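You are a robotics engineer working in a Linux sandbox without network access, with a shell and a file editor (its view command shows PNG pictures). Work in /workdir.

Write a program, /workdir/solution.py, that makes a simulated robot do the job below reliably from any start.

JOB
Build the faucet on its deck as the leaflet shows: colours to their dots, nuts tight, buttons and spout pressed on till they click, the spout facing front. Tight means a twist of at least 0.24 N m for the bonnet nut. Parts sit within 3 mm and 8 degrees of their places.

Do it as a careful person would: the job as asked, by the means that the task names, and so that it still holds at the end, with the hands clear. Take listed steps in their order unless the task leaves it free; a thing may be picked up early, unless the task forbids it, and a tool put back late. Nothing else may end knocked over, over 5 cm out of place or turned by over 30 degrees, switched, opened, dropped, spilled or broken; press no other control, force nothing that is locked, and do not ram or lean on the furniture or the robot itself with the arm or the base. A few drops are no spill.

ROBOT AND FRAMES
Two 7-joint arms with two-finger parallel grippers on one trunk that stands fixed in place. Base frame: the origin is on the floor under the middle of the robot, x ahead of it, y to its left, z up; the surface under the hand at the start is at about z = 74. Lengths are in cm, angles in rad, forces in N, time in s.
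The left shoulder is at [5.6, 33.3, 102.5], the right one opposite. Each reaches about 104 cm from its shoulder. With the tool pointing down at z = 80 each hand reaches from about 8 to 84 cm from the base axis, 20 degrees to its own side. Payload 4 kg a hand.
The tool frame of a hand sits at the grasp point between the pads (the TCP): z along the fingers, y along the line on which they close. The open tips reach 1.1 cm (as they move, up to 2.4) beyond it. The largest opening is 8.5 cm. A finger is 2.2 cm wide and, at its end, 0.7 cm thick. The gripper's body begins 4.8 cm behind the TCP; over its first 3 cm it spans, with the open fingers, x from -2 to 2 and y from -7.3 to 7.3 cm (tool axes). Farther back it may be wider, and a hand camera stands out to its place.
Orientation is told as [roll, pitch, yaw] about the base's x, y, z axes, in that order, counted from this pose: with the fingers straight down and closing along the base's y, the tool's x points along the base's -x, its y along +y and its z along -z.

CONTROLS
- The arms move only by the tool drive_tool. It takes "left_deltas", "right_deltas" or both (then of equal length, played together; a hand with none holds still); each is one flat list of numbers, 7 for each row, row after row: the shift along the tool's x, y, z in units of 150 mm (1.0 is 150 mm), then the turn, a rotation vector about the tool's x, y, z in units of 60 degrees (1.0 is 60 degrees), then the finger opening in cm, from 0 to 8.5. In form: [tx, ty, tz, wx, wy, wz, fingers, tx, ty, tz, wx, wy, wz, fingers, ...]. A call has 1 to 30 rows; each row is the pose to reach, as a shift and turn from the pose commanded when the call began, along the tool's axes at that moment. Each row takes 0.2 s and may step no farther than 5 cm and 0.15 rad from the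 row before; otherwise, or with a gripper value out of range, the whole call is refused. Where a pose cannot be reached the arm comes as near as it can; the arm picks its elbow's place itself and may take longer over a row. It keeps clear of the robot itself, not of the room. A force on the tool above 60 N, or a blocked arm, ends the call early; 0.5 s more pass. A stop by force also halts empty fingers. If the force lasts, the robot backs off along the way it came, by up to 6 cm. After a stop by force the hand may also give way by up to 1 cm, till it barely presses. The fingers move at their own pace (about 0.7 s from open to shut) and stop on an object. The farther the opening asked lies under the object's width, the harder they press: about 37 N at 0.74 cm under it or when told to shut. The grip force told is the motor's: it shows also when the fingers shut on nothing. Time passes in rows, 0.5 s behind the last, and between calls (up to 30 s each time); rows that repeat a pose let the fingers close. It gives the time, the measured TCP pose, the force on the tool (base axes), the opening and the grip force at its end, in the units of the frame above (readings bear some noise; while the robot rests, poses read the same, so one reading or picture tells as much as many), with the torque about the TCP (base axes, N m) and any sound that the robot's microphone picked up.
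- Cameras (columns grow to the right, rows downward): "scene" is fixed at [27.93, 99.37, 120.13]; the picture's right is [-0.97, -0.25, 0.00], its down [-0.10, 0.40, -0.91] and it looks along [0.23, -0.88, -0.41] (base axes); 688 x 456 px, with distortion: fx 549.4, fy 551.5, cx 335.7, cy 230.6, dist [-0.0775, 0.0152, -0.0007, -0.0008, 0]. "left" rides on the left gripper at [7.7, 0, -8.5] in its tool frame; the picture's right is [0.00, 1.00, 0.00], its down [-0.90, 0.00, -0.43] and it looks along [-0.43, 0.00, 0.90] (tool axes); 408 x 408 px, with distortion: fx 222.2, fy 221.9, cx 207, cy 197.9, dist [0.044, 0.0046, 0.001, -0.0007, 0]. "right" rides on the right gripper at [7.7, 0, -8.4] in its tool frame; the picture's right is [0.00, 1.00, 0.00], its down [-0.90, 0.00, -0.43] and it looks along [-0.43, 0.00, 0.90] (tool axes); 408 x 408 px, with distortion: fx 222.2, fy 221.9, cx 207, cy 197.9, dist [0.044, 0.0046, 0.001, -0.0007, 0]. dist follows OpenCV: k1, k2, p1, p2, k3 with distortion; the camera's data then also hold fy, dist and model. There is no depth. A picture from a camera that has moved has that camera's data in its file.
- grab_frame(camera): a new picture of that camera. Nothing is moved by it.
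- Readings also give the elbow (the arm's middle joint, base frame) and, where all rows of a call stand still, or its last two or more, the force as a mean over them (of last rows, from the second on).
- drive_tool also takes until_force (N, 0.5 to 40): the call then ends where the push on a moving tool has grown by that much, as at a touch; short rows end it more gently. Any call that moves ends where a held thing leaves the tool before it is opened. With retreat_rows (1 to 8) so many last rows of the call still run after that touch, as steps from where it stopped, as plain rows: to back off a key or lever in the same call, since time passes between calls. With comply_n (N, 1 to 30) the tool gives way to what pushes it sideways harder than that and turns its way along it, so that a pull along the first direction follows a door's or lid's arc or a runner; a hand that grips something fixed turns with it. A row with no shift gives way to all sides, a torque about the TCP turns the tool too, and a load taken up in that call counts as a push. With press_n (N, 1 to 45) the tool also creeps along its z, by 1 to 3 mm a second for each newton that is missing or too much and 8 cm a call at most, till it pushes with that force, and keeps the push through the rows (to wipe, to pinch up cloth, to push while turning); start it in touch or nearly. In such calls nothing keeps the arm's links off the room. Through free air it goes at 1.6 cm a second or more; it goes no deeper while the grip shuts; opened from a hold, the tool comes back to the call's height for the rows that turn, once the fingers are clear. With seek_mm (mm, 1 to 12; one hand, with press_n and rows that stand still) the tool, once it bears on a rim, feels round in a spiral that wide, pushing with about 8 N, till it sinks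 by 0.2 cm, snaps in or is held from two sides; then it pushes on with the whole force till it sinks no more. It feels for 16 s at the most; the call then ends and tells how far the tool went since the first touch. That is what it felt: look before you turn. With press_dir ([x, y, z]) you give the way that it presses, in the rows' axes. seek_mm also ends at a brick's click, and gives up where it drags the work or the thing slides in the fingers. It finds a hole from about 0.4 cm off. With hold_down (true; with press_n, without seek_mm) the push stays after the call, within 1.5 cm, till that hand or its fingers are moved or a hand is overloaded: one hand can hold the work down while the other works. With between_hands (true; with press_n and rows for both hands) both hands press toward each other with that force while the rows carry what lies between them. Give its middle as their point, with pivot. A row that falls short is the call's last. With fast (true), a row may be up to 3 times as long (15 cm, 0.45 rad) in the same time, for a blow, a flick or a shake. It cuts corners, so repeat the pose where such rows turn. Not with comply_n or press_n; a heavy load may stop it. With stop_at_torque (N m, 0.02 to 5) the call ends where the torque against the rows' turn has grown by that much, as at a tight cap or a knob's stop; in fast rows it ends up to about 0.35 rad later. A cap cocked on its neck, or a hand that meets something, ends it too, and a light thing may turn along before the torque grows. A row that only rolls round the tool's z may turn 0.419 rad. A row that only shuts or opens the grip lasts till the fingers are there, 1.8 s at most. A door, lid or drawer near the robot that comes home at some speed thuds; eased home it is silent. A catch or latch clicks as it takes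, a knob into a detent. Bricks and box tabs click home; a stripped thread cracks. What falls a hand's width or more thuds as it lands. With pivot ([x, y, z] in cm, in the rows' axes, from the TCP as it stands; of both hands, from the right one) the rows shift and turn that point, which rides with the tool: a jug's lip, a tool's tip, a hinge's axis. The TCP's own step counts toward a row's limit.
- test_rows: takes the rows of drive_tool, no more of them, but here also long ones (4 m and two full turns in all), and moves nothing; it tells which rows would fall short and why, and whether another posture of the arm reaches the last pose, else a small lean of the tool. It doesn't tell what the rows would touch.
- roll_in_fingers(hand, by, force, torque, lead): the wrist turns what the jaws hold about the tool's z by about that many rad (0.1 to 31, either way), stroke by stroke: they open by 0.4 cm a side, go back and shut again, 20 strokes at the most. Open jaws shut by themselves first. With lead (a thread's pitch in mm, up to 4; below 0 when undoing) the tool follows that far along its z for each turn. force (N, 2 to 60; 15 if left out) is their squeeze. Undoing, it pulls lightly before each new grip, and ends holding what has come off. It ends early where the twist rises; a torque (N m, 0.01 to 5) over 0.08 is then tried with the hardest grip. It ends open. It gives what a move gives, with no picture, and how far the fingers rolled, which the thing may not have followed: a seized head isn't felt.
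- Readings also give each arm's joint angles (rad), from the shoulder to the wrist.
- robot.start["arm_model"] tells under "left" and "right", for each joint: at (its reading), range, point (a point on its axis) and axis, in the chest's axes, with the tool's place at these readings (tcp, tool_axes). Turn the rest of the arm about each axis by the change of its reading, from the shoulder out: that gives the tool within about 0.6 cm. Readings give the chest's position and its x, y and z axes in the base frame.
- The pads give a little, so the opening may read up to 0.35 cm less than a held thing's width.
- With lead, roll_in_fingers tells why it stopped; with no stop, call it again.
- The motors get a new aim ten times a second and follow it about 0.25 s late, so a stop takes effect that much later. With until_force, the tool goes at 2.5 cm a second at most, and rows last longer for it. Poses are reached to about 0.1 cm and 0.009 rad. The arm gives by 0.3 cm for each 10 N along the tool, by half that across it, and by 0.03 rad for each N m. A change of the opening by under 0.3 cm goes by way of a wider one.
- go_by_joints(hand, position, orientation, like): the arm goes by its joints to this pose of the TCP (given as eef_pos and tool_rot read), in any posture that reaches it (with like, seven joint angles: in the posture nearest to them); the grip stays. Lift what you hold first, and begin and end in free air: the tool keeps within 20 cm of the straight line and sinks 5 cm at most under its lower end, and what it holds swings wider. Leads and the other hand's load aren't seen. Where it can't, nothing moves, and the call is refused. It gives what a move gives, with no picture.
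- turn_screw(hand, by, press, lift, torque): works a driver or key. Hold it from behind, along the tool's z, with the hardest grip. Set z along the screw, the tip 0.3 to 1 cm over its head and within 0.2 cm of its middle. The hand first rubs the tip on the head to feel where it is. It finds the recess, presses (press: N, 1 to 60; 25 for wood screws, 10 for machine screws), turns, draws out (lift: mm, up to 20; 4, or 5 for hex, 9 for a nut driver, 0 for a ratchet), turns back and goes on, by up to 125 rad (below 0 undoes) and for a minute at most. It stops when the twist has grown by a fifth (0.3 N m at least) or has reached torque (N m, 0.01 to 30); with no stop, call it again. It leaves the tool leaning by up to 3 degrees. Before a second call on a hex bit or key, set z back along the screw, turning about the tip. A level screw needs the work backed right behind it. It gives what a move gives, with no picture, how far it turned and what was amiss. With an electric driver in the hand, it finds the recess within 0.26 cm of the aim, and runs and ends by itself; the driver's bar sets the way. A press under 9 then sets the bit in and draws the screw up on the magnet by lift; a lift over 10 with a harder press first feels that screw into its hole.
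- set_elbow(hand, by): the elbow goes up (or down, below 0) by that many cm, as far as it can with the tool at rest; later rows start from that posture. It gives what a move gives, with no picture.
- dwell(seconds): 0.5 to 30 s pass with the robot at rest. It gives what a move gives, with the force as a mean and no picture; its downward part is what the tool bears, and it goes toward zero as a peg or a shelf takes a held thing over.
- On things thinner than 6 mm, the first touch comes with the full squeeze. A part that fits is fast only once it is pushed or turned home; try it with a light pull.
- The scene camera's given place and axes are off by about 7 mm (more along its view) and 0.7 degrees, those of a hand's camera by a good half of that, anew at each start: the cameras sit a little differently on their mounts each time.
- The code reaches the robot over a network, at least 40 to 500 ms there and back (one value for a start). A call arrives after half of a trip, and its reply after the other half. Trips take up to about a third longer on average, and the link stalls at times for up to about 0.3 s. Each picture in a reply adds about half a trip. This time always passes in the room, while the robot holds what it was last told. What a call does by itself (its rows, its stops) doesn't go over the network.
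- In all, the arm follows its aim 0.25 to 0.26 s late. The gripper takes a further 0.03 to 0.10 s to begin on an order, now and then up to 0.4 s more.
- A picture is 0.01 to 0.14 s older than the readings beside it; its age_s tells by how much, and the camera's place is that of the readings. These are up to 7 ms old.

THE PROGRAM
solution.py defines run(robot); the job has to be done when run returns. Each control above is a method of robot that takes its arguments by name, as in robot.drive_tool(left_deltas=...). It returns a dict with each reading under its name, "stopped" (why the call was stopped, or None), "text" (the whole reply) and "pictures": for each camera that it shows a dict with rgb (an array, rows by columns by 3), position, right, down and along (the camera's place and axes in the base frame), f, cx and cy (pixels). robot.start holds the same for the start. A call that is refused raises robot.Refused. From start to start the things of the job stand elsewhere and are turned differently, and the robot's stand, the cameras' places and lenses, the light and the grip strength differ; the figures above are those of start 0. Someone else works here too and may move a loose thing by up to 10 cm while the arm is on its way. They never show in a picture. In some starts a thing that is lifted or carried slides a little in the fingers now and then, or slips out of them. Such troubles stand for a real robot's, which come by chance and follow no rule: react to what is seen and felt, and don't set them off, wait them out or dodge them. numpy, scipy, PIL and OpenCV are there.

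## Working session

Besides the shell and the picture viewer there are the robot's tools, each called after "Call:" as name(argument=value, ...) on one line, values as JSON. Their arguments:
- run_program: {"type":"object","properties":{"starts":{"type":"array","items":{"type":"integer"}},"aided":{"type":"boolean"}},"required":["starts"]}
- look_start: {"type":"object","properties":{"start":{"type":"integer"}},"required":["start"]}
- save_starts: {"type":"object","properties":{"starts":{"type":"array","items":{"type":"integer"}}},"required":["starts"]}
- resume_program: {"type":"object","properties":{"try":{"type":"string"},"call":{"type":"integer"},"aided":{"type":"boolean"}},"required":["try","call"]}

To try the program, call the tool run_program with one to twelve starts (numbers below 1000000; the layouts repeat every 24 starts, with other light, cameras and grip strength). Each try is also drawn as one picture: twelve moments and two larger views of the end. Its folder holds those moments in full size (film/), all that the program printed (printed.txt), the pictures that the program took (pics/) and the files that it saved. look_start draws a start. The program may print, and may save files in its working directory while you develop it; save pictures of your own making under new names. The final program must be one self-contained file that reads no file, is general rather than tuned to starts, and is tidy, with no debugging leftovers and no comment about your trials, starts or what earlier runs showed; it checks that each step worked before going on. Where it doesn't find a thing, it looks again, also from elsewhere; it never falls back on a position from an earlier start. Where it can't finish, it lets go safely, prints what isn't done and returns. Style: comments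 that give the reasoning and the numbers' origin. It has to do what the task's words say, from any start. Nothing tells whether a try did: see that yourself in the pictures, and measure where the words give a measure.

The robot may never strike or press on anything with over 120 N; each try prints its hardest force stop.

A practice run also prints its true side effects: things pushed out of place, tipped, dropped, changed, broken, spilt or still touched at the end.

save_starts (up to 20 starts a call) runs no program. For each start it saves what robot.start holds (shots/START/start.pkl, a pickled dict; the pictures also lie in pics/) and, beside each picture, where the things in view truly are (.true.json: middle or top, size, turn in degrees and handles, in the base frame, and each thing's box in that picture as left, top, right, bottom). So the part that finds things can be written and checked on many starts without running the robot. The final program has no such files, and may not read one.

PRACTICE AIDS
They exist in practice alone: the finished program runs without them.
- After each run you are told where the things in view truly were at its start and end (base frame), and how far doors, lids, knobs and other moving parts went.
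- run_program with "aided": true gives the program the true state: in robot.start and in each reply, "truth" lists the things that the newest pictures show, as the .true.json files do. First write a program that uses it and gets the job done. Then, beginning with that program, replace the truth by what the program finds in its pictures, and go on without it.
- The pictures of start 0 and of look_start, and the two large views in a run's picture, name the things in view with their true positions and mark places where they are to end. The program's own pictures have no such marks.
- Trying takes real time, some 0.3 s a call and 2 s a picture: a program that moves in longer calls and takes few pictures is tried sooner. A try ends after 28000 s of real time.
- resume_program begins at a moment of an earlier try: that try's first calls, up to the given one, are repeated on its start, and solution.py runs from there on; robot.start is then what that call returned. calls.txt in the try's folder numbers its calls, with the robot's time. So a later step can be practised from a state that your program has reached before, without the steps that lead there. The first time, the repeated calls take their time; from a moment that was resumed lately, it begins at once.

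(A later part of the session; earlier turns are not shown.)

Call:
look_start(start=2)

```text
time_s: 0.0
left_eef_pos: [49.78, 21.75, 106.04]
left_tool_rot: [0.0, 0.0, 0.0]
left_force: [0.1, -0.3, -0.7]
left_torque: [-0.06, -0.02, -0.02]
left_width: 8.55
left_gripper_force: 0.0
left_joint angles: [-0.187, 0.424, -0.679, 1.372, 0.264, 1.438, 2.658]
left_elbow: [22.29, 36.7, 140.98]
right_eef_pos: [51.76, -16.54, 99.43]
right_tool_rot: [0.0, 0.0, 0.0]
right_force: [-1.1, 0.3, 0.3]
right_torque: [0.02, 0.02, -0.01]
right_width: 8.51
right_gripper_force: 0.1
right_joint angles: [-0.115, 0.581, -0.782, 1.405, 0.41, 1.321, 2.457]
right_elbow: [28.57, -36.31, 137.88]
chest position: [-0.01, 0.01, 102.46]
chest axes: [[1.0, 0.0004, 0.0], [-0.0004, 1.0, 0.0], [0.0, 0.0, 1.0]]
pictures: runs/003_start2/pics/000_scene.png, runs/003_start2/pics/000_right.png, runs/003_start2/pics/000_left.png
```

View /workdir/runs/003_start2/pics/000_scene.png

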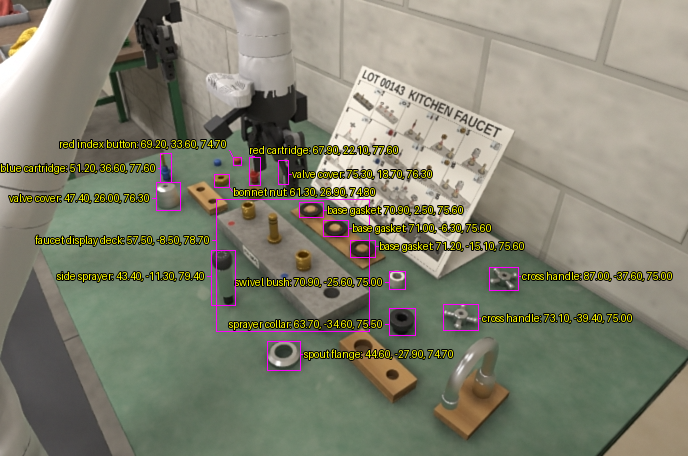

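```bash
cd /workdir; cat > geo.py <<'E'
import numpy as np, cv2, json, pickle
def cam_of(d):
    return dict(p=np.array(d['position'],float),R=np.array([d['right'],d['down'],d['along']],float).T,
      K=np.array([[d['f'],0,d['cx']],[0,d['fy'],d['cy']],[0,0,1.]]),dist=np.array(d['dist'],float))
def ray(c,uv):
    n=cv2.undistortPoints(np.array(uv,float).reshape(-1,1,2),c['K'],c['dist']).reshape(-1,2)
    return (c['R']@np.c_[n,np.ones(len(n))].T).T
def onz(c,uv,z):
    r=ray(c,uv); return c['p']+r*((z-c['p'][2])/r[:,2])[:,None]
def proj(c,P):
    Q=(np.array(P,float).reshape(-1,3)-c['p'])@c['R']
    return cv2.projectPoints(Q,np.zeros(3),np.zeros(3),c['K'],c['dist'])[0].reshape(-1,2)
def tri(obs):
    A=np.zeros((3,3));b=np.zeros(3)
    for c,uv in obs:
        r=ray(c,uv)[0];r/=np.linalg.norm(r);M=np.eye(3)-np.outer(r,r);A+=M;b+=M@c['p']
    return np.linalg.solve(A,b)
E
python3 -c "
from geo import *
c=cam_of(json.load(open('shots/0/pics/000_scene.json')))
B=onz(c,np.array([[362,598],[570,425]])/2.2,74);print(B)
for uv,b in zip(([150,260],[427,176]),B):
    r=ray(c,np.array(uv)/2.2)[0]; print(c['p']+r*(b[1]-c['p'][1])/r[1])
print(onz(c,np.array([[768,352]])/2.2,75.4))
"
```

```text
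[[ 77.94936125  25.22170409  74.        ]
 [ 76.30642857 -15.54906024  74.        ]]
[ 92.06839541  25.22170409 100.42959084]
[ 90.63864209 -15.54906024 100.08181149]
[[ 60.46084396 -42.46775959  75.4       ]]
```

```bash
cd /workdir; cat > base.py <<'E'
import numpy as np, cv2, pickle, os, time
from scipy.spatial.transform import Rotation as Rot
R0=np.diag([-1.,1.,-1.])
def rpy(r,p,y): return Rot.from_euler('xyz',[r,p,y]).as_matrix()@R0
class Rig:
    def __init__(s,robot):
        s.r=robot; s.last=robot.start; s.grip={'left':8.5,'right':8.5}; s.n=0; s.log=[]
    def pose(s,h):
        return np.array(s.last[h+'_eef_pos'],float), rpy(*s.last[h+'_tool_rot'])
    def rows(s,h,p,R,step=4.5,astep=0.14,grip=None,n=None):
        p0,Q=s.pose(h)
        d=Q.T@(np.array(p,float)-p0); w=Rot.from_matrix(Q.T@R).as_rotvec()
        n=n or max(1,int(np.ceil(max(np.linalg.norm(d)/step,np.linalg.norm(w)/astep))))
        g=s.grip[h] if grip is None else grip
        s.grip[h]=g
        return [list(d*k/n/15)+list(w*k/n/(np.pi/3))+[g] for k in range(1,n+1)]
    def drive(s,h,rows,**kw):
        t=time.time()
        r=s.r.drive_tool(**{h+'_deltas':[float(x) for row in rows for x in row]},**kw)
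        s.last=r
        print('drive',h,len(rows),kw,'t',r['time_s'],'pos',r[h+'_eef_pos'],r[h+'_tool_rot'],'F',r[h+'_force'],'T',r[h+'_torque'],'w',r[h+'_width'],r[h+'_gripper_force'],r['stopped'],list(r.get('pictures',{})),'%.1fs'%(time.time()-t))
        return r
    def move(s,h,p,R=None,grip=None,step=4.5,**kw):
        if R is None: R=s.pose(h)[1]
        while True:
            rows=s.rows(h,p,R,step=step,grip=grip)
            r=s.drive(h,rows[:30],**kw)
            if len(rows)<=30 or r['stopped']: return r
    def snap(s,c,name=None):
        r=s.r.grab_frame(camera=c)
        pic=r['pictures'][c]
        if name:
            pickle.dump(dict(pic=pic,truth=r.get('truth'),pose={h:s.pose(h) for h in('left','right')}),open(name+'.pkl','wb'))
        return pic
CAM_P=np.array([7.7,0,-8.5]); CAM_R=np.array([[0,1,0],[-.9026,0,-.4305],[-.4305,0,.9026]]).T
def cam_pose(look_at,dist,R):
    a=R@CAM_R[:,2]
    return np.array(look_at)-dist*a-R@CAM_P
E
cat > solution.py <<'E'
import sys,os
print(os.getcwd(), os.listdir('.'), __file__ if '__file__' in globals() else None)
sys.path.insert(0,'/workdir')
from base import *
def run(robot):
    g=Rig(robot)
    print([a for a in dir(robot) if not a.startswith('_')])
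    up=np.array([.476,0,.88])
    R=rpy(0,-0.63,0)
    g.move('right',[43,-35,108])
    for i,sl in enumerate([24,17,10]):
        ys=[19,9.5,0,-9.5]
        if i%2: ys=ys[::-1]
        if i==2: R=rpy(0,-0.3,0)
        for y in ys:
            P=np.array([77.0+0.04*(y-5),y,74])+up*sl
            r=g.move('left',cam_pose(P,17,R),R)
            g.snap('left',f'leaf_{i}_{y}')
    print(r['text'])
    print(r.keys())
E
```

```text
(no output)
```

Call:
run_program(starts=[0], aided=true)

```text
start 0: the program ran to its end; ended at 27 s after 25 calls; force stops 0; side effects: none; picture: runs/004_start0/film.png
truly, at the start (base frame, cm): faucet display deck middle [54.9, -1.8, 78.7], turned -90.0 degrees; base gasket middle [65.1, 13.9, 75.6], turned -88.0 degrees; base gasket middle [65.4, 5.1, 75.6], turned -88.0 degrees; base gasket middle [65.7, -3.7, 75.6], turned -88.0 degrees; red cartridge middle [38.5, 15.4, 77.6], turned 116.0 degrees; valve cover middle [53.8, 53.8, 76.3], turned -70.0 degrees; cross handle middle [70.5, -25.0, 75.0], turned -90.0 degrees; blue cartridge middle [68.1, 24.3, 77.6], turned -55.0 degrees; valve cover middle [81.7, 30.5, 76.3], turned -52.0 degrees; cross handle middle [76.1, -37.2, 75.0], turned -16.0 degrees; spout flange middle [61.9, -25.5, 74.7], turned -95.0 degrees; swivel bush middle [68.9, -15.9, 75.0], turned 102.0 degrees; sprayer collar middle [42.1, -24.9, 75.5], turned -77.0 degrees; side sprayer middle [37.4, -10.2, 79.4], turned -65.0 degrees; bonnet nut middle [66.5, 35.6, 74.8], turned 73.0 degrees; red index button middle [56.9, 41.8, 74.7], turned 90.0 degrees
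truly, at the end (base frame, cm): faucet display deck middle [54.9, -1.8, 78.7], turned -90.0 degrees; base gasket middle [65.1, 13.9, 75.6], turned -88.0 degrees; base gasket middle [65.4, 5.1, 75.6], turned -88.0 degrees; base gasket middle [65.7, -3.7, 75.6], turned -88.0 degrees; red cartridge middle [38.5, 15.4, 77.6], turned 116.0 degrees; valve cover middle [53.8, 53.8, 76.3], turned -70.0 degrees; cross handle middle [70.5, -25.0, 75.0], turned -90.0 degrees; blue cartridge middle [68.1, 24.3, 77.6], turned -55.0 degrees; valve cover middle [81.7, 30.5, 76.3], turned -52.0 degrees; cross handle middle [76.1, -37.2, 75.0], turned -16.0 degrees; spout flange middle [61.9, -25.5, 74.7], turned -95.0 degrees; swivel bush middle [68.9, -15.9, 75.0], turned 102.0 degrees; sprayer collar middle [42.1, -24.9, 75.5], turned -77.0 degrees; side sprayer middle [37.4, -10.2, 79.4], turned -65.0 degrees; bonnet nut middle [66.5, 35.6, 74.8], turned 73.0 degrees; red index button middle [56.9, 41.8, 74.7], turned 90.0 degrees
, -0.5, 0.0] T [0.02, 0.05, 0.01] w 8.5 0.1 None [] 2.3s
drive left 3 {} t 13.3 pos [80.84, -9.26, 94.83] [0.002, -0.634, -0.005] F [0.1, -0.1, -0.3] T [0.0, 0.01, 0.0] w 8.5 0.1 None [] 3.3s
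drive left 3 {} t 15.2 pos [81.08, -0.09, 94.52] [0.0, -0.628, -0.008] F [-0.8, -0.6, 0.1] T [0.02, -0.05, 0.0] w 8.5 0.1 None [] 1.8s
drive left 3 {} t 17.1 pos [81.52, 9.51, 94.94] [0.002, -0.628, 0.005] F [0.3, 1.0, -0.1] T [-0.02, 0.03, -0.04] w 8.5 0.1 None [] 2.0s
drive left 3 {} t 19.8 pos [81.84, 18.68, 94.42] [0.002, -0.63, 0.0] F [0.8, -0.5, 0.3] T [0.04, 0.02, -0.01] w 8.5 0.2 None [] 2.7s
drive left 3 {} t 21.6 pos [80.64, 19.16, 89.61] [-0.002, -0.302, 0.002] F [-0.2, 0.5, 1.4] T [-0.05, -0.01, -0.01] w 8.5 0.1 None [] 1.9s
drive left 3 {} t 23.4 pos [80.39, 9.68, 89.26] [0.002, -0.298, 0.001] F [0.4, 0.3, -0.2] T [-0.11, 0.04, -0.03] w 8.5 0.1 None [] 1.6s
drive left 3 {} t 25.5 pos [79.85, 1.95, 89.41] [-0.003, -0.304, 0.0] F [0.2, -0.3, -0.1] T [0.01, 0.01, 0.0] w 8.5 0.1 None [] 2.2s
drive left 3 {} t 26.9 pos [79.69, 1.15, 89.41] [-0.007, -0.309, 0.002] F [0.4, 0.4, 0.1] T [-0.02, 0.0, 0.0] w 8.5 0.0 None [] 1.7s
time_s: 26.9
left_eef_pos: [79.69, 1.15, 89.41]
left_tool_rot: [-0.007, -0.309, 0.002]
left_force: [0.4, 0.4, 0.1]
left_torque: [-0.02, 0.0, 0.0]
left_width: 8.5
left_gripper_force: 0.0
left_joint angles: [0.456, 1.354, -0.92, 0.019, 1.051, 1.497, 2.677]
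left_elbow: [43.17, 15.77, 112.01]
left hand out of reach, approached as far as the arm can: row 1 (row 1: joint 4 at its end (1 is at the shoulder); short by 3.0 cm and 0.0 rad)
right_eef_pos: [42.89, -34.94, 107.85]
right_tool_rot: [0.0, 0.0, 0.0]
right_force: [-0.2, -0.3, -0.3]
right_torque: [-0.01, 0.04, 0.0]
right_width: 8.52
right_gripper_force: 0.1
right_joint angles: [-0.614, 0.197, -0.681, 1.581, 0.124, 1.407, 3.063]
right_elbow: [12.01, -38.0, 143.71]
left joints allow a turn about the tool's z of: [0.349, -5.585]
chest position: [0.0, 0.01, 102.48]
chest axes: [[1.0, 0.0, 0.0], [0.0, 1.0, 0.0], [0.0, 0.0, 1.0]]
dict_keys(['stopped', 'text', 'time_s', 'left_eef_pos', 'left_tool_rot', 'left_force', 'left_torque', 'left_width', 'left_gripper_force', 'left_joint angles', 'left_elbow', 'left hand out of reach, approached as far as the arm can', 'right_eef_pos', 'right_tool_rot', 'right_force', 'right_torque', 'right_width', 'right_gripper_force', 'right_joint angles', 'right_elbow', "left joints allow a turn about the tool's z of", 'chest position', 'chest axes', 'truth', 'pictures'])
```

```bash
cd /workdir; ls runs/004_start0 runs/004_start0/pics; head -c 1500 runs/004_start0/printed.txt; cat runs/004_start0/calls.txt | head; python3 -c "
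import cv2,numpy as np,glob
fs=sorted(glob.glob('runs/004_start0/pics/*left.png'));print(fs)
"
```

```text
runs/004_start0:
calls.txt
film
film.png
leaf_0_-9.5.pkl
leaf_0_0.pkl
leaf_0_19.pkl
leaf_0_9.5.pkl
leaf_1_-9.5.pkl
leaf_1_0.pkl
leaf_1_19.pkl
leaf_1_9.5.pkl
leaf_2_-9.5.pkl
leaf_2_0.pkl
leaf_2_19.pkl
leaf_2_9.5.pkl
pics
printed.txt
solution.py

runs/004_start0/pics:
000_left.json
000_left.png
000_right.json
000_right.png
000_scene.json
000_scene.png
003_left.json
003_left.png
006_left.json
006_left.png
008_left.json
008_left.png
011_left.json
011_left.png
013_left.json
013_left.png
015_left.json
015_left.png
018_left.json
018_left.png
020_left.json
020_left.png
022_left.json
022_left.png
025_left.json
025_left.png
027_left.json
027_left.png
029_left.json
029_left.png
/workdir/runs/004_start0 ['.link', 'solution.py', 'printed.txt', 'pics'] solution.py
['Refused', 'start']
drive right 5 {} t 1.8 pos [42.93, -35.05, 107.85] [0.002, -0.002, -0.001] F [0.3, -0.9, -0.2] T [-0.05, -0.01, 0.0] w 8.52 0.0 None [] 2.3s
drive left 10 {} t 4.9 pos [85.48, 19.05, 101.01] [0.002, -0.628, -0.004] F [-0.4, -0.2, 0.4] T [0.03, -0.06, -0.01] w 8.5 0.0 None [] 4.4s
drive left 3 {} t 6.7 pos [84.77, 9.67, 100.99] [0.002, -0.632, 0.0] F [0.6, -0.5, 0.8] T [-0.02, 0.02, -0.05] w 8.5 0.1 None [] 3.0s
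drive left 3 {} t 8.6 pos [84.44, -0.18, 100.67] [0.0, -0.628, 0.0] F [0.4, 0.1, -0.2] T [0.03, -0.01, 0.06] w 8.5 0.0 None [] 1.9s
drive left 3 {} t 10.6 pos [84.13, -3.22, 100.75] [-0.012, -0.637, 0.012] F [-0.1, -0.5, 0.0] T [0.02, 0.05, 0.01] w 8.5 0.1 None [] 2.3s
drive left 3 {} t 13.3 pos [80.84, -9.26, 94.83] [0.002, -0.634, -0.005] F [0.1, -0.1, -0.3] T [0.0, 0.01, 0.0] w 8.5 0.1 None [] 3.3s
drive left 3 {} t 15.2 pos [81.08, -0.09, 94.52] [0.0, -0.628, -0.008] F [-0.8, -0.6, 0.1] T [0.02, -0.05, 0.0] w 8.5 0.1 None [] 1.8s
drive left 3 {} t 17.1 pos [81.52, 9.51, 94.94] [0.002, -0.628, 0.005] F [0.3, 1.0, -0.1] T [-0.02, 0.03, -0.04] w 8.5 0.1 None [] 2.0s
drive left 3 {} t 19.8 pos [81.84, 18.68, 94.42] [0.002, -0.63, 0.0] F [0.8, -0.5, 0.3] T [0.04, 0.02, -0.01] w 8.5 0.2 None [] 2.7s
drive left 3 {} t 21.6 pos [80.64, 19.16, 89.61] [-0.002, -0.302, 0.002] F [-0.2, 0.5, 1.4] T [-0.05, -0.01, -0.01] w 8.5 0.1 None [] 1.9s
drive left 3 {} t 23.4 pos [80.1 1.8 s drive_tool
2 4.9 s drive_tool
3 5.1 s grab_frame
4 6.7 s drive_tool
5 7.0 s grab_frame
6 8.6 s drive_tool
7 8.9 s grab_frame
8 10.6 s drive_tool
9 10.9 s grab_frame
10 13.3 s drive_tool
['runs/004_start0/pics/000_left.png', 'runs/004_start0/pics/003_left.png', 'runs/004_start0/pics/006_left.png', 'runs/004_start0/pics/008_left.png', 'runs/004_start0/pics/011_left.png', 'runs/004_start0/pics/013_left.png', 'runs/004_start0/pics/015_left.png', 'runs/004_start0/pics/018_left.png', 'runs/004_start0/pics/020_left.png', 'runs/004_start0/pics/022_left.png', 'runs/004_start0/pics/025_left.png', 'runs/004_start0/pics/027_left.png', 'runs/004_start0/pics/029_left.png']
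```

View /workdir/runs/004_start0/film.png

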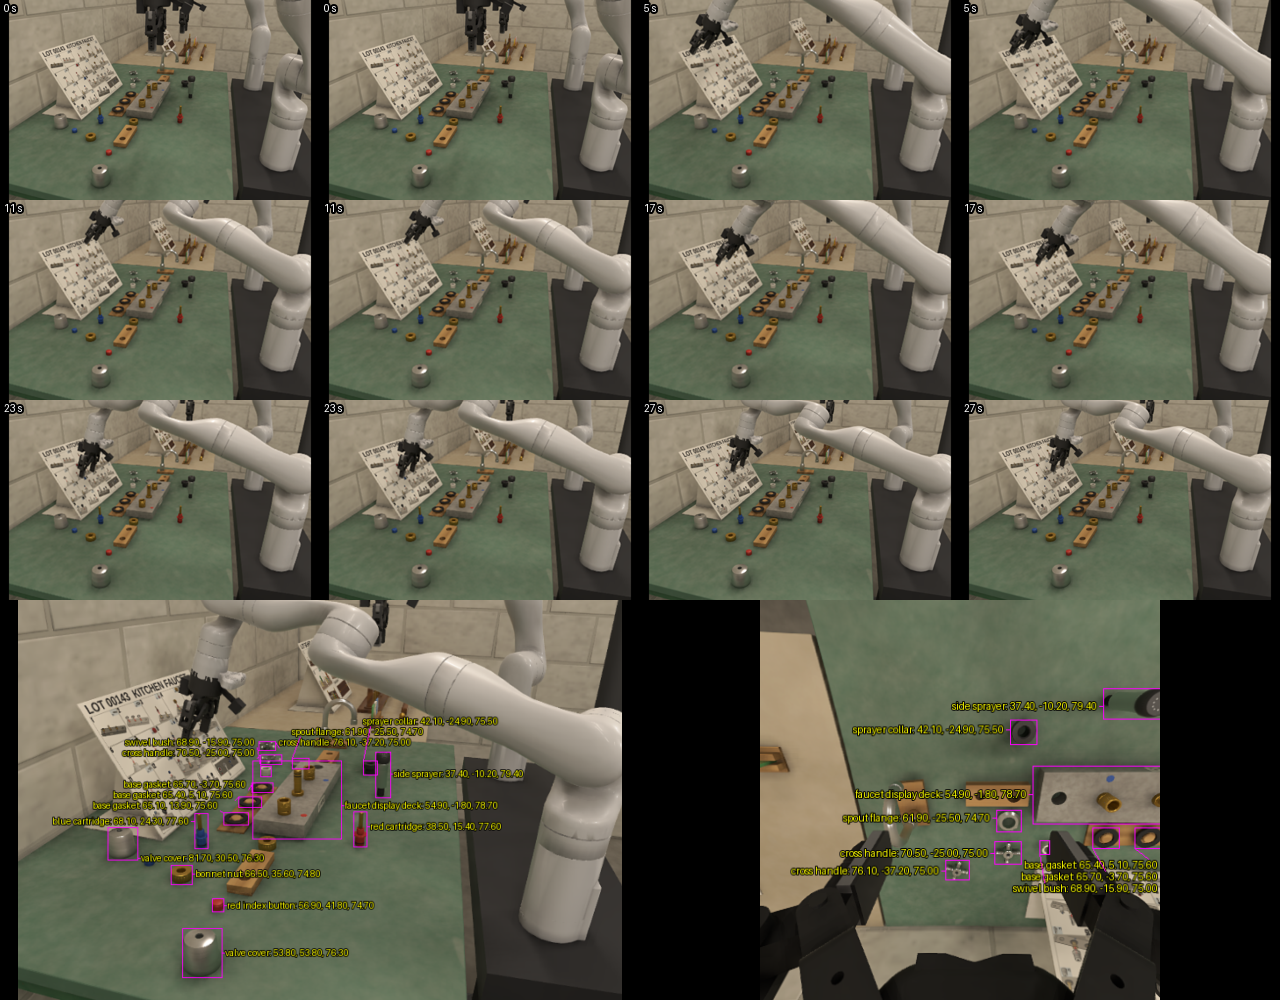

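```bash
cd /workdir; python3 -c "
import cv2,numpy as np,pickle
for i in range(3):
    ims=[]
    for y in [19,9.5,0,-9.5]:
        im=pickle.load(open(f'runs/004_start0/leaf_{i}_{y}.pkl','rb'))['pic']['rgb'][::-1,::-1,::-1]
        ims.append(cv2.resize(im[60:],None,fx=2.3,fy=2.3,interpolation=cv2.INTER_CUBIC))
    cv2.imwrite(f'v/l{i}.png',np.vstack([np.hstack(ims[:2]),np.hstack(ims[2:])]))
"
```

```text
(no output)
```

View /workdir/v/l1.png

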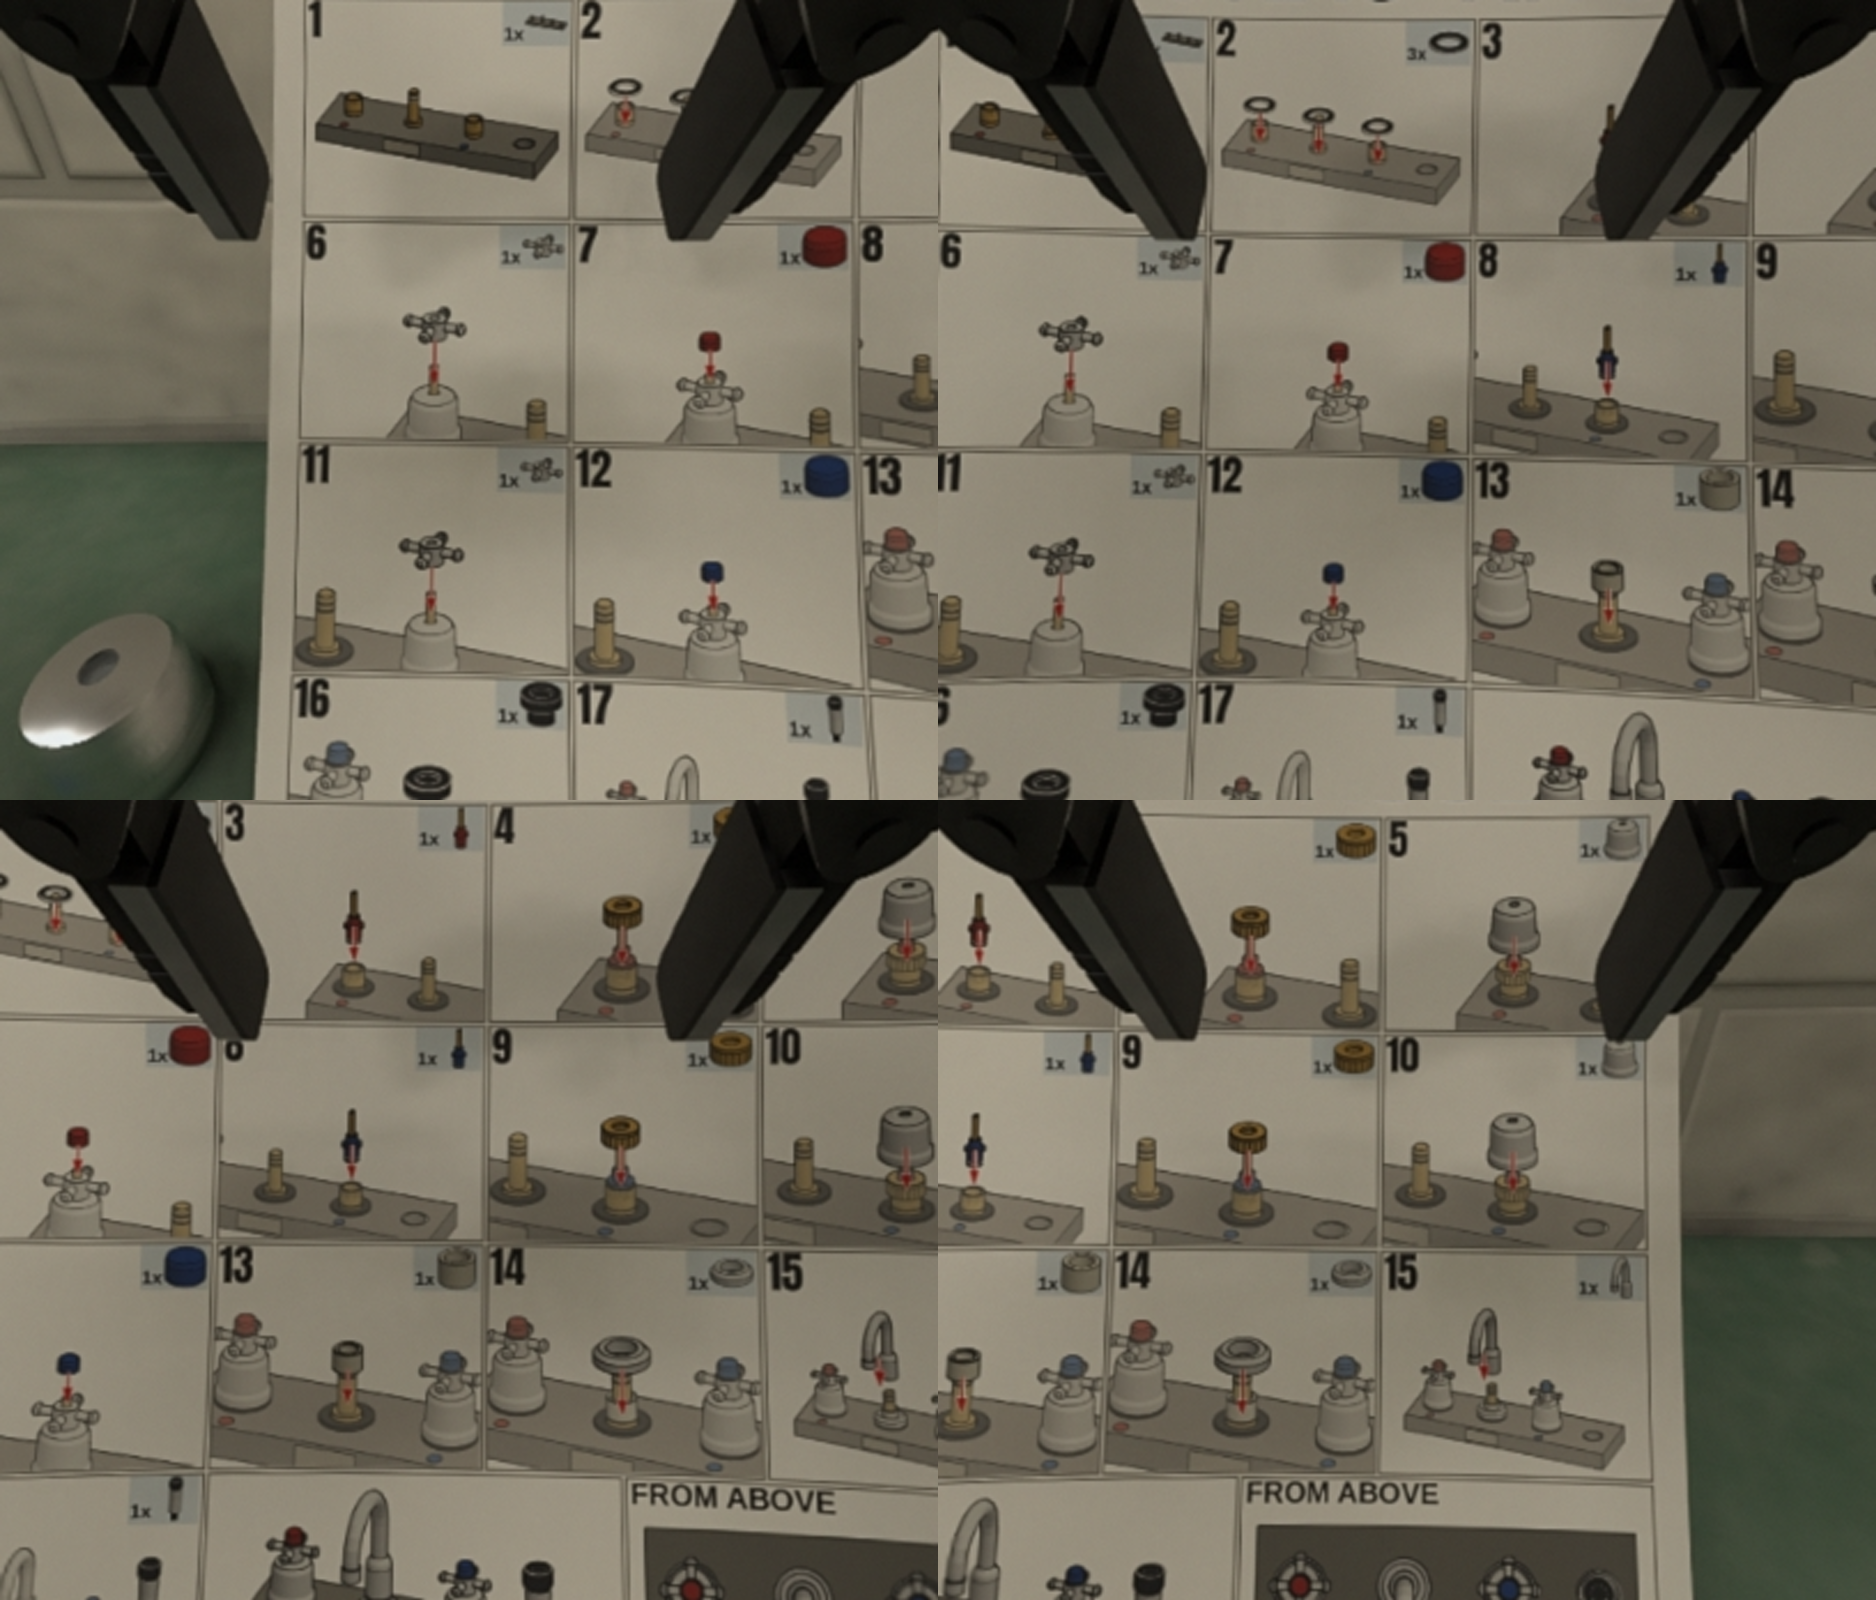

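View /workdir/v/l2.png

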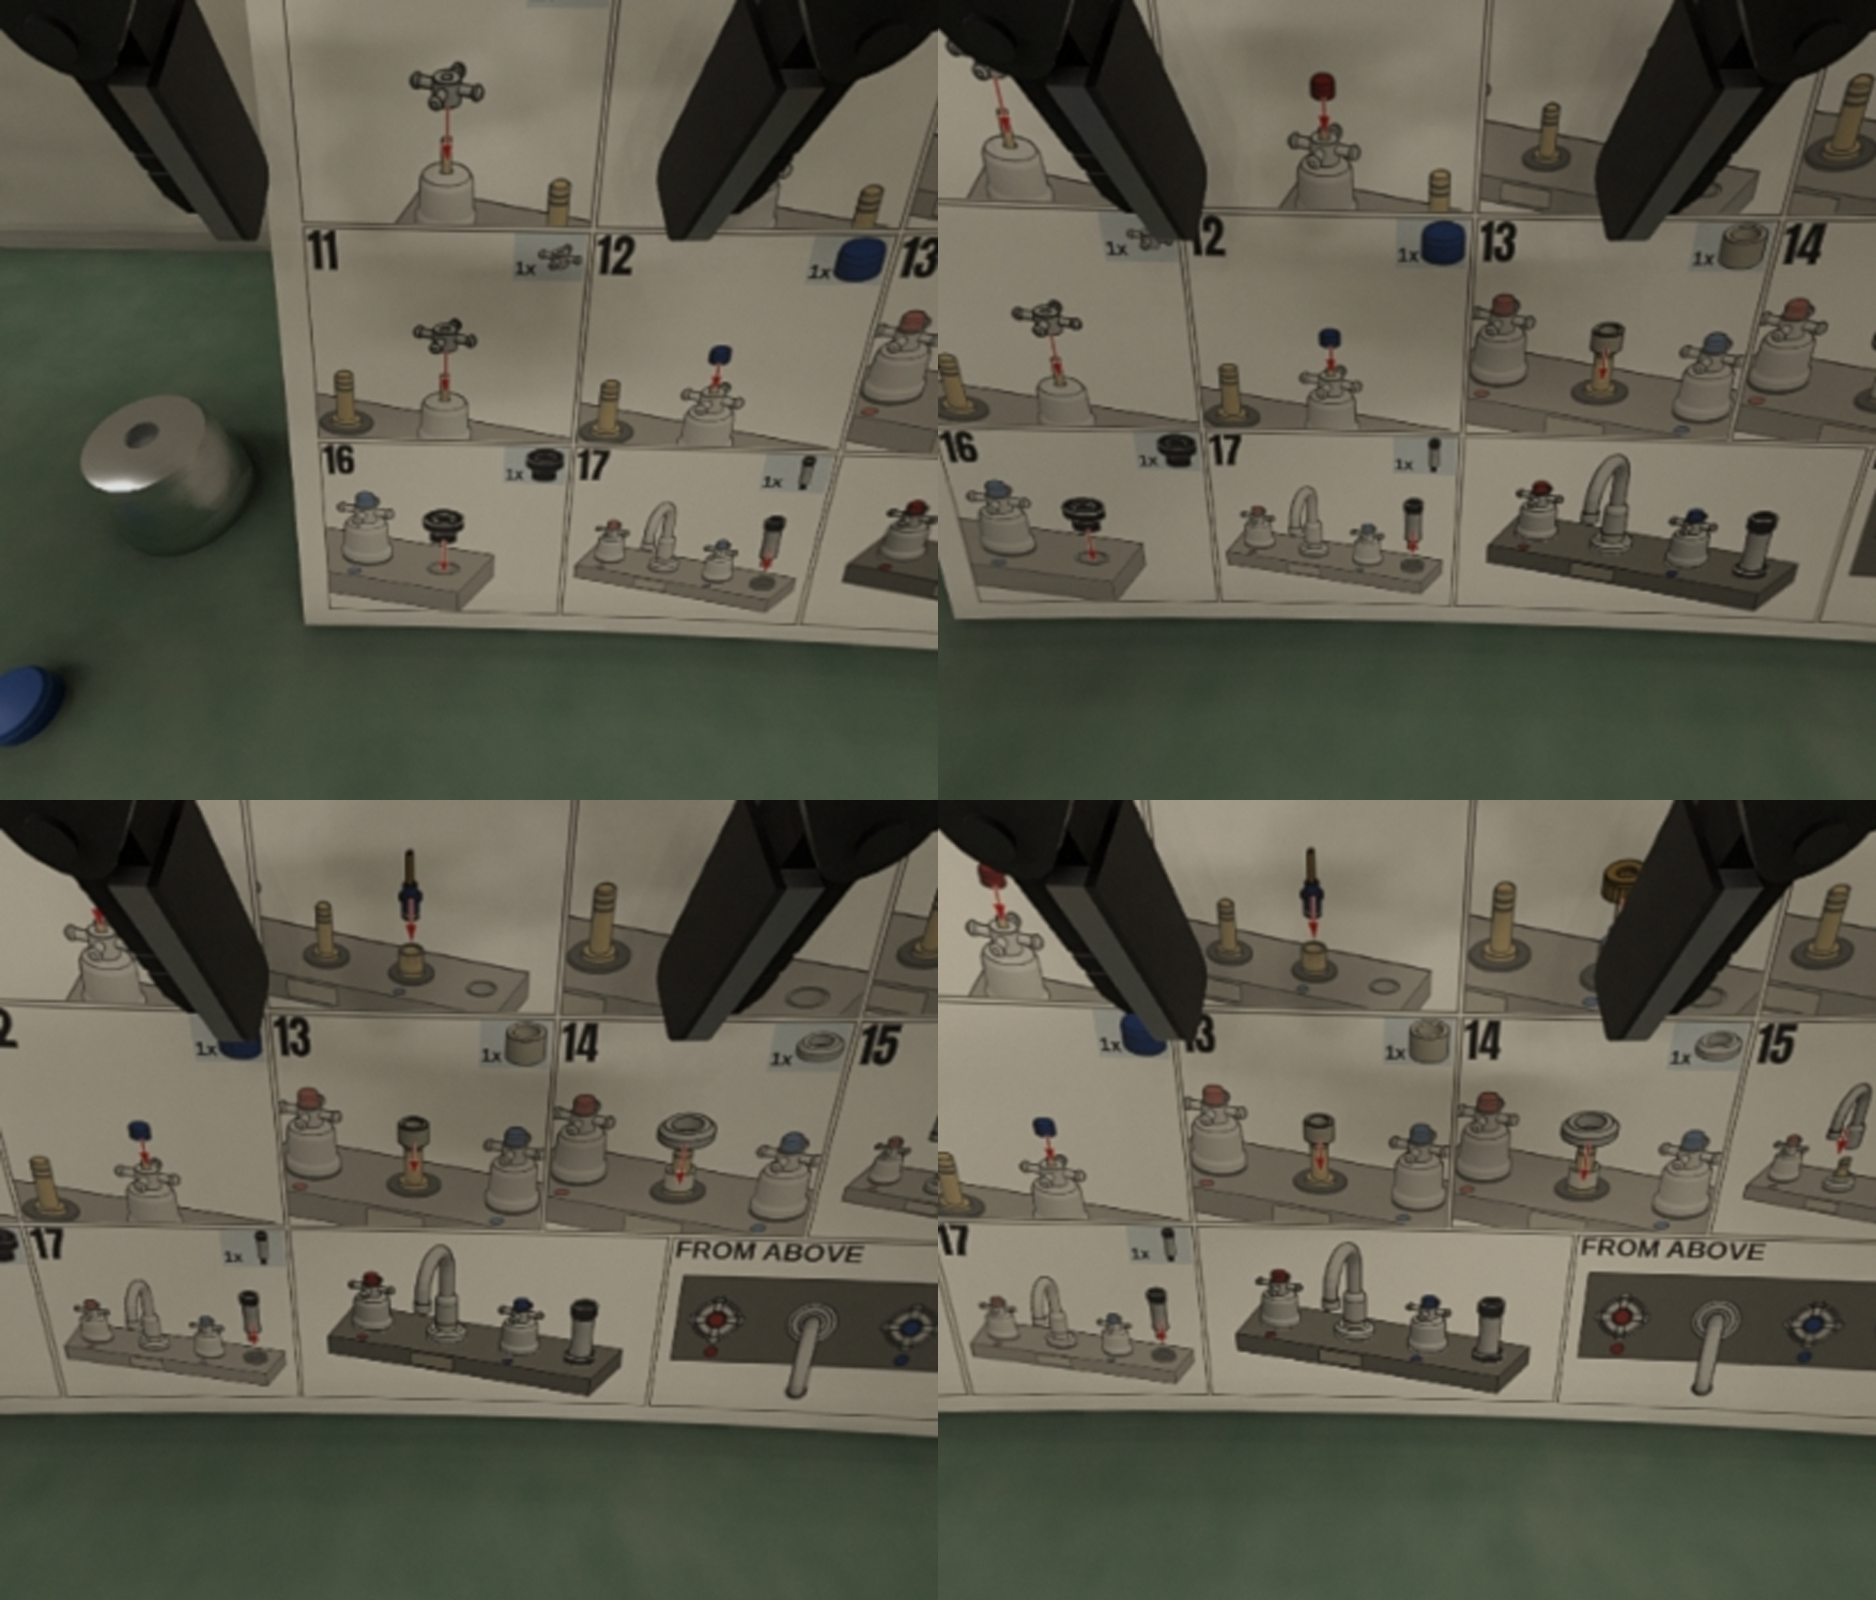

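```bash
cd /workdir; cat > solution.py <<'E'
import sys,os
sys.path.insert(0,'/workdir')
from base import *
def run(robot):
    g=Rig(robot)
    # gripper from the side
    g.move('left',[48,12,98],rpy(0,0,0))
    R=rpy(0,-1.126,np.pi/2)
    g.move('right',[45,-25,105],rpy(0,0,np.pi/2))
    g.move('right',cam_pose([48,12,110],28,R),R)
    g.snap('right','grip_0')
    g.move('left',[48,12,98],rpy(0,0,np.pi/2)); g.snap('right','grip_1')
    g.move('left',[48,12,98],rpy(0,0,np.pi/2),grip=0); g.drive('left',[[0,0,0,0,0,0,0]]); g.snap('right','grip_2'); g.snap('left','grip_2l')
    g.move('left',[48,12,98],rpy(0,0,np.pi),grip=0); g.snap('right','grip_3')
    g.move('left',[48,12,98],rpy(0,0,1.5*np.pi),grip=4); g.snap('right','grip_4')
    g.move('right',[45,-25,105],rpy(0,0,np.pi/2))
    g.move('right',[45,-25,105],rpy(0,0,0))
    g.move('left',[45,25,105],rpy(0,0,0.7*np.pi),grip=8.5)
    g.move('left',[45,25,105],rpy(0,0,0))
    def look(h,name,P,d,pitch,yaw):
        R=rpy(0,-pitch,yaw); p=cam_pose(P,d,R)
        g.move(h,p,R); g.snap(h,name)
    look('left','a_top',[58,40,75],20,-0.3,0)
    look('left','cover',[53.8,53.8,76],15,0.3,0)
    look('left','btn',[56.9,41.8,75],14,0.2,0)
    look('left','nut',[66.5,35.6,75],14,0.1,0)
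    look('left','cartb',[68.1,24.3,79],15,0.25,0)
    look('left','post',[55,9,82],15,0.25,0)
    look('left','gask',[65.1,13.9,75.6],17,0.0,0)
    g.move('left',[45,25,100],rpy(0,0,0))
    look('left','cart_top',[38.5,15.4,81],14,-0.44,0)
    look('left','cart',[38.5,15.4,79],15,0.4,0)
    g.move('left',[45,35,105],rpy(0,0,0))
    look('right','spr',[37.4,-10.2,83],17,0.3,0)
    look('right','collar',[42.1,-24.9,76],15,0.3,0)
    g.move('right',[45,-25,95])
    look('right','flange',[61.9,-25.5,75],14,0.1,0)
    look('right','handle',[70.5,-25,75],14,0.1,0)
    look('right','handle_top',[70.5,-25,75],14,-0.3,0)
    look('right','bush',[68.9,-15.9,75],15,0.0,0)
    g.move('right',[55,-15,97])
    look('right','hole',[55,-13,80],15,0.0,0)
    g.move('right',[55,-25,100])
    look('right','spout',[58,-42,84],22,0.1,0)
    look('right','spout_top',[58,-42,84],22,-0.3,0)
E
```

```text
(no output)
```

Call:
run_program(starts=[0], aided=true)

```text
start 0: the program ran to its end; ended at 88 s after 59 calls; force stops 0; side effects: none; picture: runs/005_start0/film.png
truly, at the start (base frame, cm): faucet display deck middle [54.9, -1.8, 78.7], turned -90.0 degrees; base gasket middle [65.1, 13.9, 75.6], turned -88.0 degrees; base gasket middle [65.4, 5.1, 75.6], turned -88.0 degrees; base gasket middle [65.7, -3.7, 75.6], turned -88.0 degrees; red cartridge middle [38.5, 15.4, 77.6], turned 116.0 degrees; valve cover middle [53.8, 53.8, 76.3], turned -70.0 degrees; cross handle middle [70.5, -25.0, 75.0], turned -90.0 degrees; blue cartridge middle [68.1, 24.3, 77.6], turned -55.0 degrees; valve cover middle [81.7, 30.5, 76.3], turned -52.0 degrees; cross handle middle [76.1, -37.2, 75.0], turned -16.0 degrees; spout flange middle [61.9, -25.5, 74.7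], turned -95.0 degrees; swivel bush middle [68.9, -15.9, 75.0], turned 102.0 degrees; sprayer collar middle [42.1, -24.9, 75.5], turned -77.0 degrees; side sprayer middle [37.4, -10.2, 79.4], turned -65.0 degrees; bonnet nut middle [66.5, 35.6, 74.8], turned 73.0 degrees; red index button middle [56.9, 41.8, 74.7], turned 90.0 degrees
truly, at the end (base frame, cm): faucet display deck middle [54.9, -1.8, 78.7], turned -90.0 degrees; base gasket middle [65.1, 13.9, 75.6], turned -88.0 degrees; base gasket middle [65.4, 5.1, 75.6], turned -88.0 degrees; base gasket middle [65.7, -3.7, 75.6], turned -88.0 degrees; red cartridge middle [38.5, 15.4, 77.6], turned 116.0 degrees; valve cover middle [53.8, 53.8, 76.3], turned -70.0 degrees; cross handle middle [70.5, -25.0, 75.0], turned -90.0 degrees; blue cartridge middle [68.1, 24.3, 77.6], turned -55.0 degrees; valve cover middle [81.7, 30.5, 76.3], turned -52.0 degrees; cross handle middle [76.1, -37.2, 75.0], turned -16.0 degrees; spout flange middle [61.9, -25.5, 74.7], turned -95.0 degrees; swivel bush middle [68.9, -15.9, 75.0], turned 102.0 degrees; sprayer collar middle [42.1, -24.9, 75.5], turned -77.0 degrees; side sprayer middle [37.6, -10.7, 75.5], turned 2.0 degrees; bonnet nut middle [66.5, 35.6, 74.8], turned 73.0 degrees; red index button middle [56.9, 41.8, 74.7], turned 90.0 degrees
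e [] 1.3s
drive left 5 {} t 49.6 pos [54.62, 8.88, 87.25] [-0.003, -0.25, -0.005] F [-0.4, 0.3, 0.4] T [-0.01, -0.01, 0.01] w 8.51 0.2 None [] 2.9s
drive left 3 {} t 51.6 pos [65.79, 13.97, 82.5] [0.003, 0.0, 0.0] F [0.2, -0.2, 1.2] T [-0.01, -0.02, -0.04] w 8.51 0.1 None [] 1.9s
drive left 7 {} t 54.2 pos [44.89, 24.88, 100.08] [0.002, -0.004, 0.0] F [0.1, -0.4, -0.5] T [-0.04, 0.05, -0.02] w 8.51 0.0 None [] 2.2s
drive left 5 {} t 56.1 pos [41.68, 15.62, 84.01] [-0.007, 0.447, -0.002] F [0.2, -0.1, -0.9] T [0.01, -0.01, 0.01] w 8.51 0.0 None [] 1.4s
drive left 7 {} t 59.1 pos [37.77, 15.26, 84.12] [0.005, -0.403, -0.002] F [-0.2, 0.1, -0.5] T [-0.02, -0.05, 0.0] w 8.51 0.1 None [] 2.5s
drive left 7 {} t 62.5 pos [44.94, 35.06, 105.08] [-0.005, -0.003, 0.002] F [-0.1, -1.1, 1.2] T [-0.01, 0.05, -0.01] w 8.51 0.2 None [] 3.4s
drive right 6 {} t 64.5 pos [35.55, -10.08, 89.75] [0.003, -0.297, 0.0] F [-0.4, 0.1, 0.4] T [-0.02, -0.02, -0.02] w 8.52 0.1 None [] 2.8s
drive right 5 {} t 66.9 pos [41.82, -25.04, 81.12] [0.004, -0.295, 0.0] F [0.3, 0.8, 0.7] T [0.03, -0.01, 0.02] w 8.52 0.1 None [] 2.3s
drive right 4 {} t 68.9 pos [44.85, -24.77, 94.88] [0.004, -0.295, 0.0] F [0.2, 0.5, 0.1] T [0.02, -0.03, 0.01] w 8.52 0.0 None [] 1.7s
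drive right 6 {} t 70.9 pos [63.32, -25.55, 79.46] [-0.007, -0.1, 0.005] F [-0.1, 0.6, -0.2] T [-0.05, -0.05, -0.02] w 8.52 0.0 None [] 2.8s
drive right 2 {} t 72.5 pos [71.77, -25.0, 79.33] [0.007, -0.098, -0.005] F [0.4, -0.1, -0.3] T [-0.04, -0.01, 0.01] w 8.52 0.1 None [] 1.4s
drive right 3 {} t 74.9 pos [72.88, -25.03, 78.73] [-0.003, 0.19, 0.002] F [-0.2, -0.1, 0.6] T [-0.03, -0.01, 0.0] w 8.52 0.1 None [] 2.2s
drive right 3 {} t 77.0 pos [70.21, -15.99, 79.93] [-0.005, -0.005, 0.0] F [-0.1, -0.6, -0.2] T [0.04, 0.01, 0.02] w 8.52 0.2 None [] 1.9s
drive right 6 {} t 79.6 pos [54.99, -14.88, 97.28] [-0.002, -0.003, 0.0] F [-1.0, 1.1, -0.4] T [0.01, -0.02, 0.01] w 8.52 0.0 None [] 2.3s
drive right 3 {} t 81.1 pos [56.34, -13.28, 84.91] [-0.002, -0.002, 0.002] F [0.7, 1.4, -0.2] T [0.02, 0.01, -0.01] w 8.52 0.0 None [] 1.5s
drive right 5 {} t 83.5 pos [54.91, -25.13, 99.88] [0.0, -0.003, 0.002] F [0.1, 0.1, -0.4] T [-0.04, 0.0, -0.02] w 8.52 0.0 None [] 2.0s
drive right 4 {} t 85.1 pos [54.93, -41.75, 95.19] [0.009, -0.098, 0.0] F [0.2, 0.2, 0.1] T [-0.05, 0.0, -0.03] w 8.52 0.0 None [] 1.5s
drive right 3 {} t 87.0 pos [59.68, -42.1, 95.28] [-0.007, 0.3, -0.012] F [-0.1, -0.2, -0.2] T [0.01, 0.04, -0.01] w 8.52 0.1 None [] 1.6s
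```

```bash
cd /workdir; cat > mont.py <<'E'
import cv2,numpy as np,pickle,sys
def mont(ims,cols,out,sc=1):
    ims=[cv2.resize(i,None,fx=sc,fy=sc,interpolation=cv2.INTER_CUBIC) for i in ims]
    H=max(i.shape[0] for i in ims);W=max(i.shape[1] for i in ims)
    ims=[cv2.copyMakeBorder(i,0,H-i.shape[0],0,W-i.shape[1],0) for i in ims]
    while len(ims)%cols: ims.append(np.zeros_like(ims[0]))
    cv2.imwrite(out,np.vstack([np.hstack(ims[i:i+cols]) for i in range(0,len(ims),cols)]))
def ld(run,n): return pickle.load(open(f'{run}/{n}.pkl','rb'))
E
python3 -c "
from mont import *
r='runs/005_start0'
f=lambda n: np.ascontiguousarray(ld(r,n)['pic']['rgb'][::-1,::-1,::-1])
mont([f(n) for n in ['grip_0','grip_1','grip_2','grip_3','grip_4','grip_2l']],3,'v/a.png',1.3)
mont([f(n)[90:330,84:324] for n in 'a_top cover btn nut cartb post gask cart_top cart spr collar flange handle handle_top bush hole'.split()],4,'v/b.png',2)
mont([f(n) for n in ['spout','spout_top']],2,'v/c.png',1.8)
"
```

```text
(no output)
```

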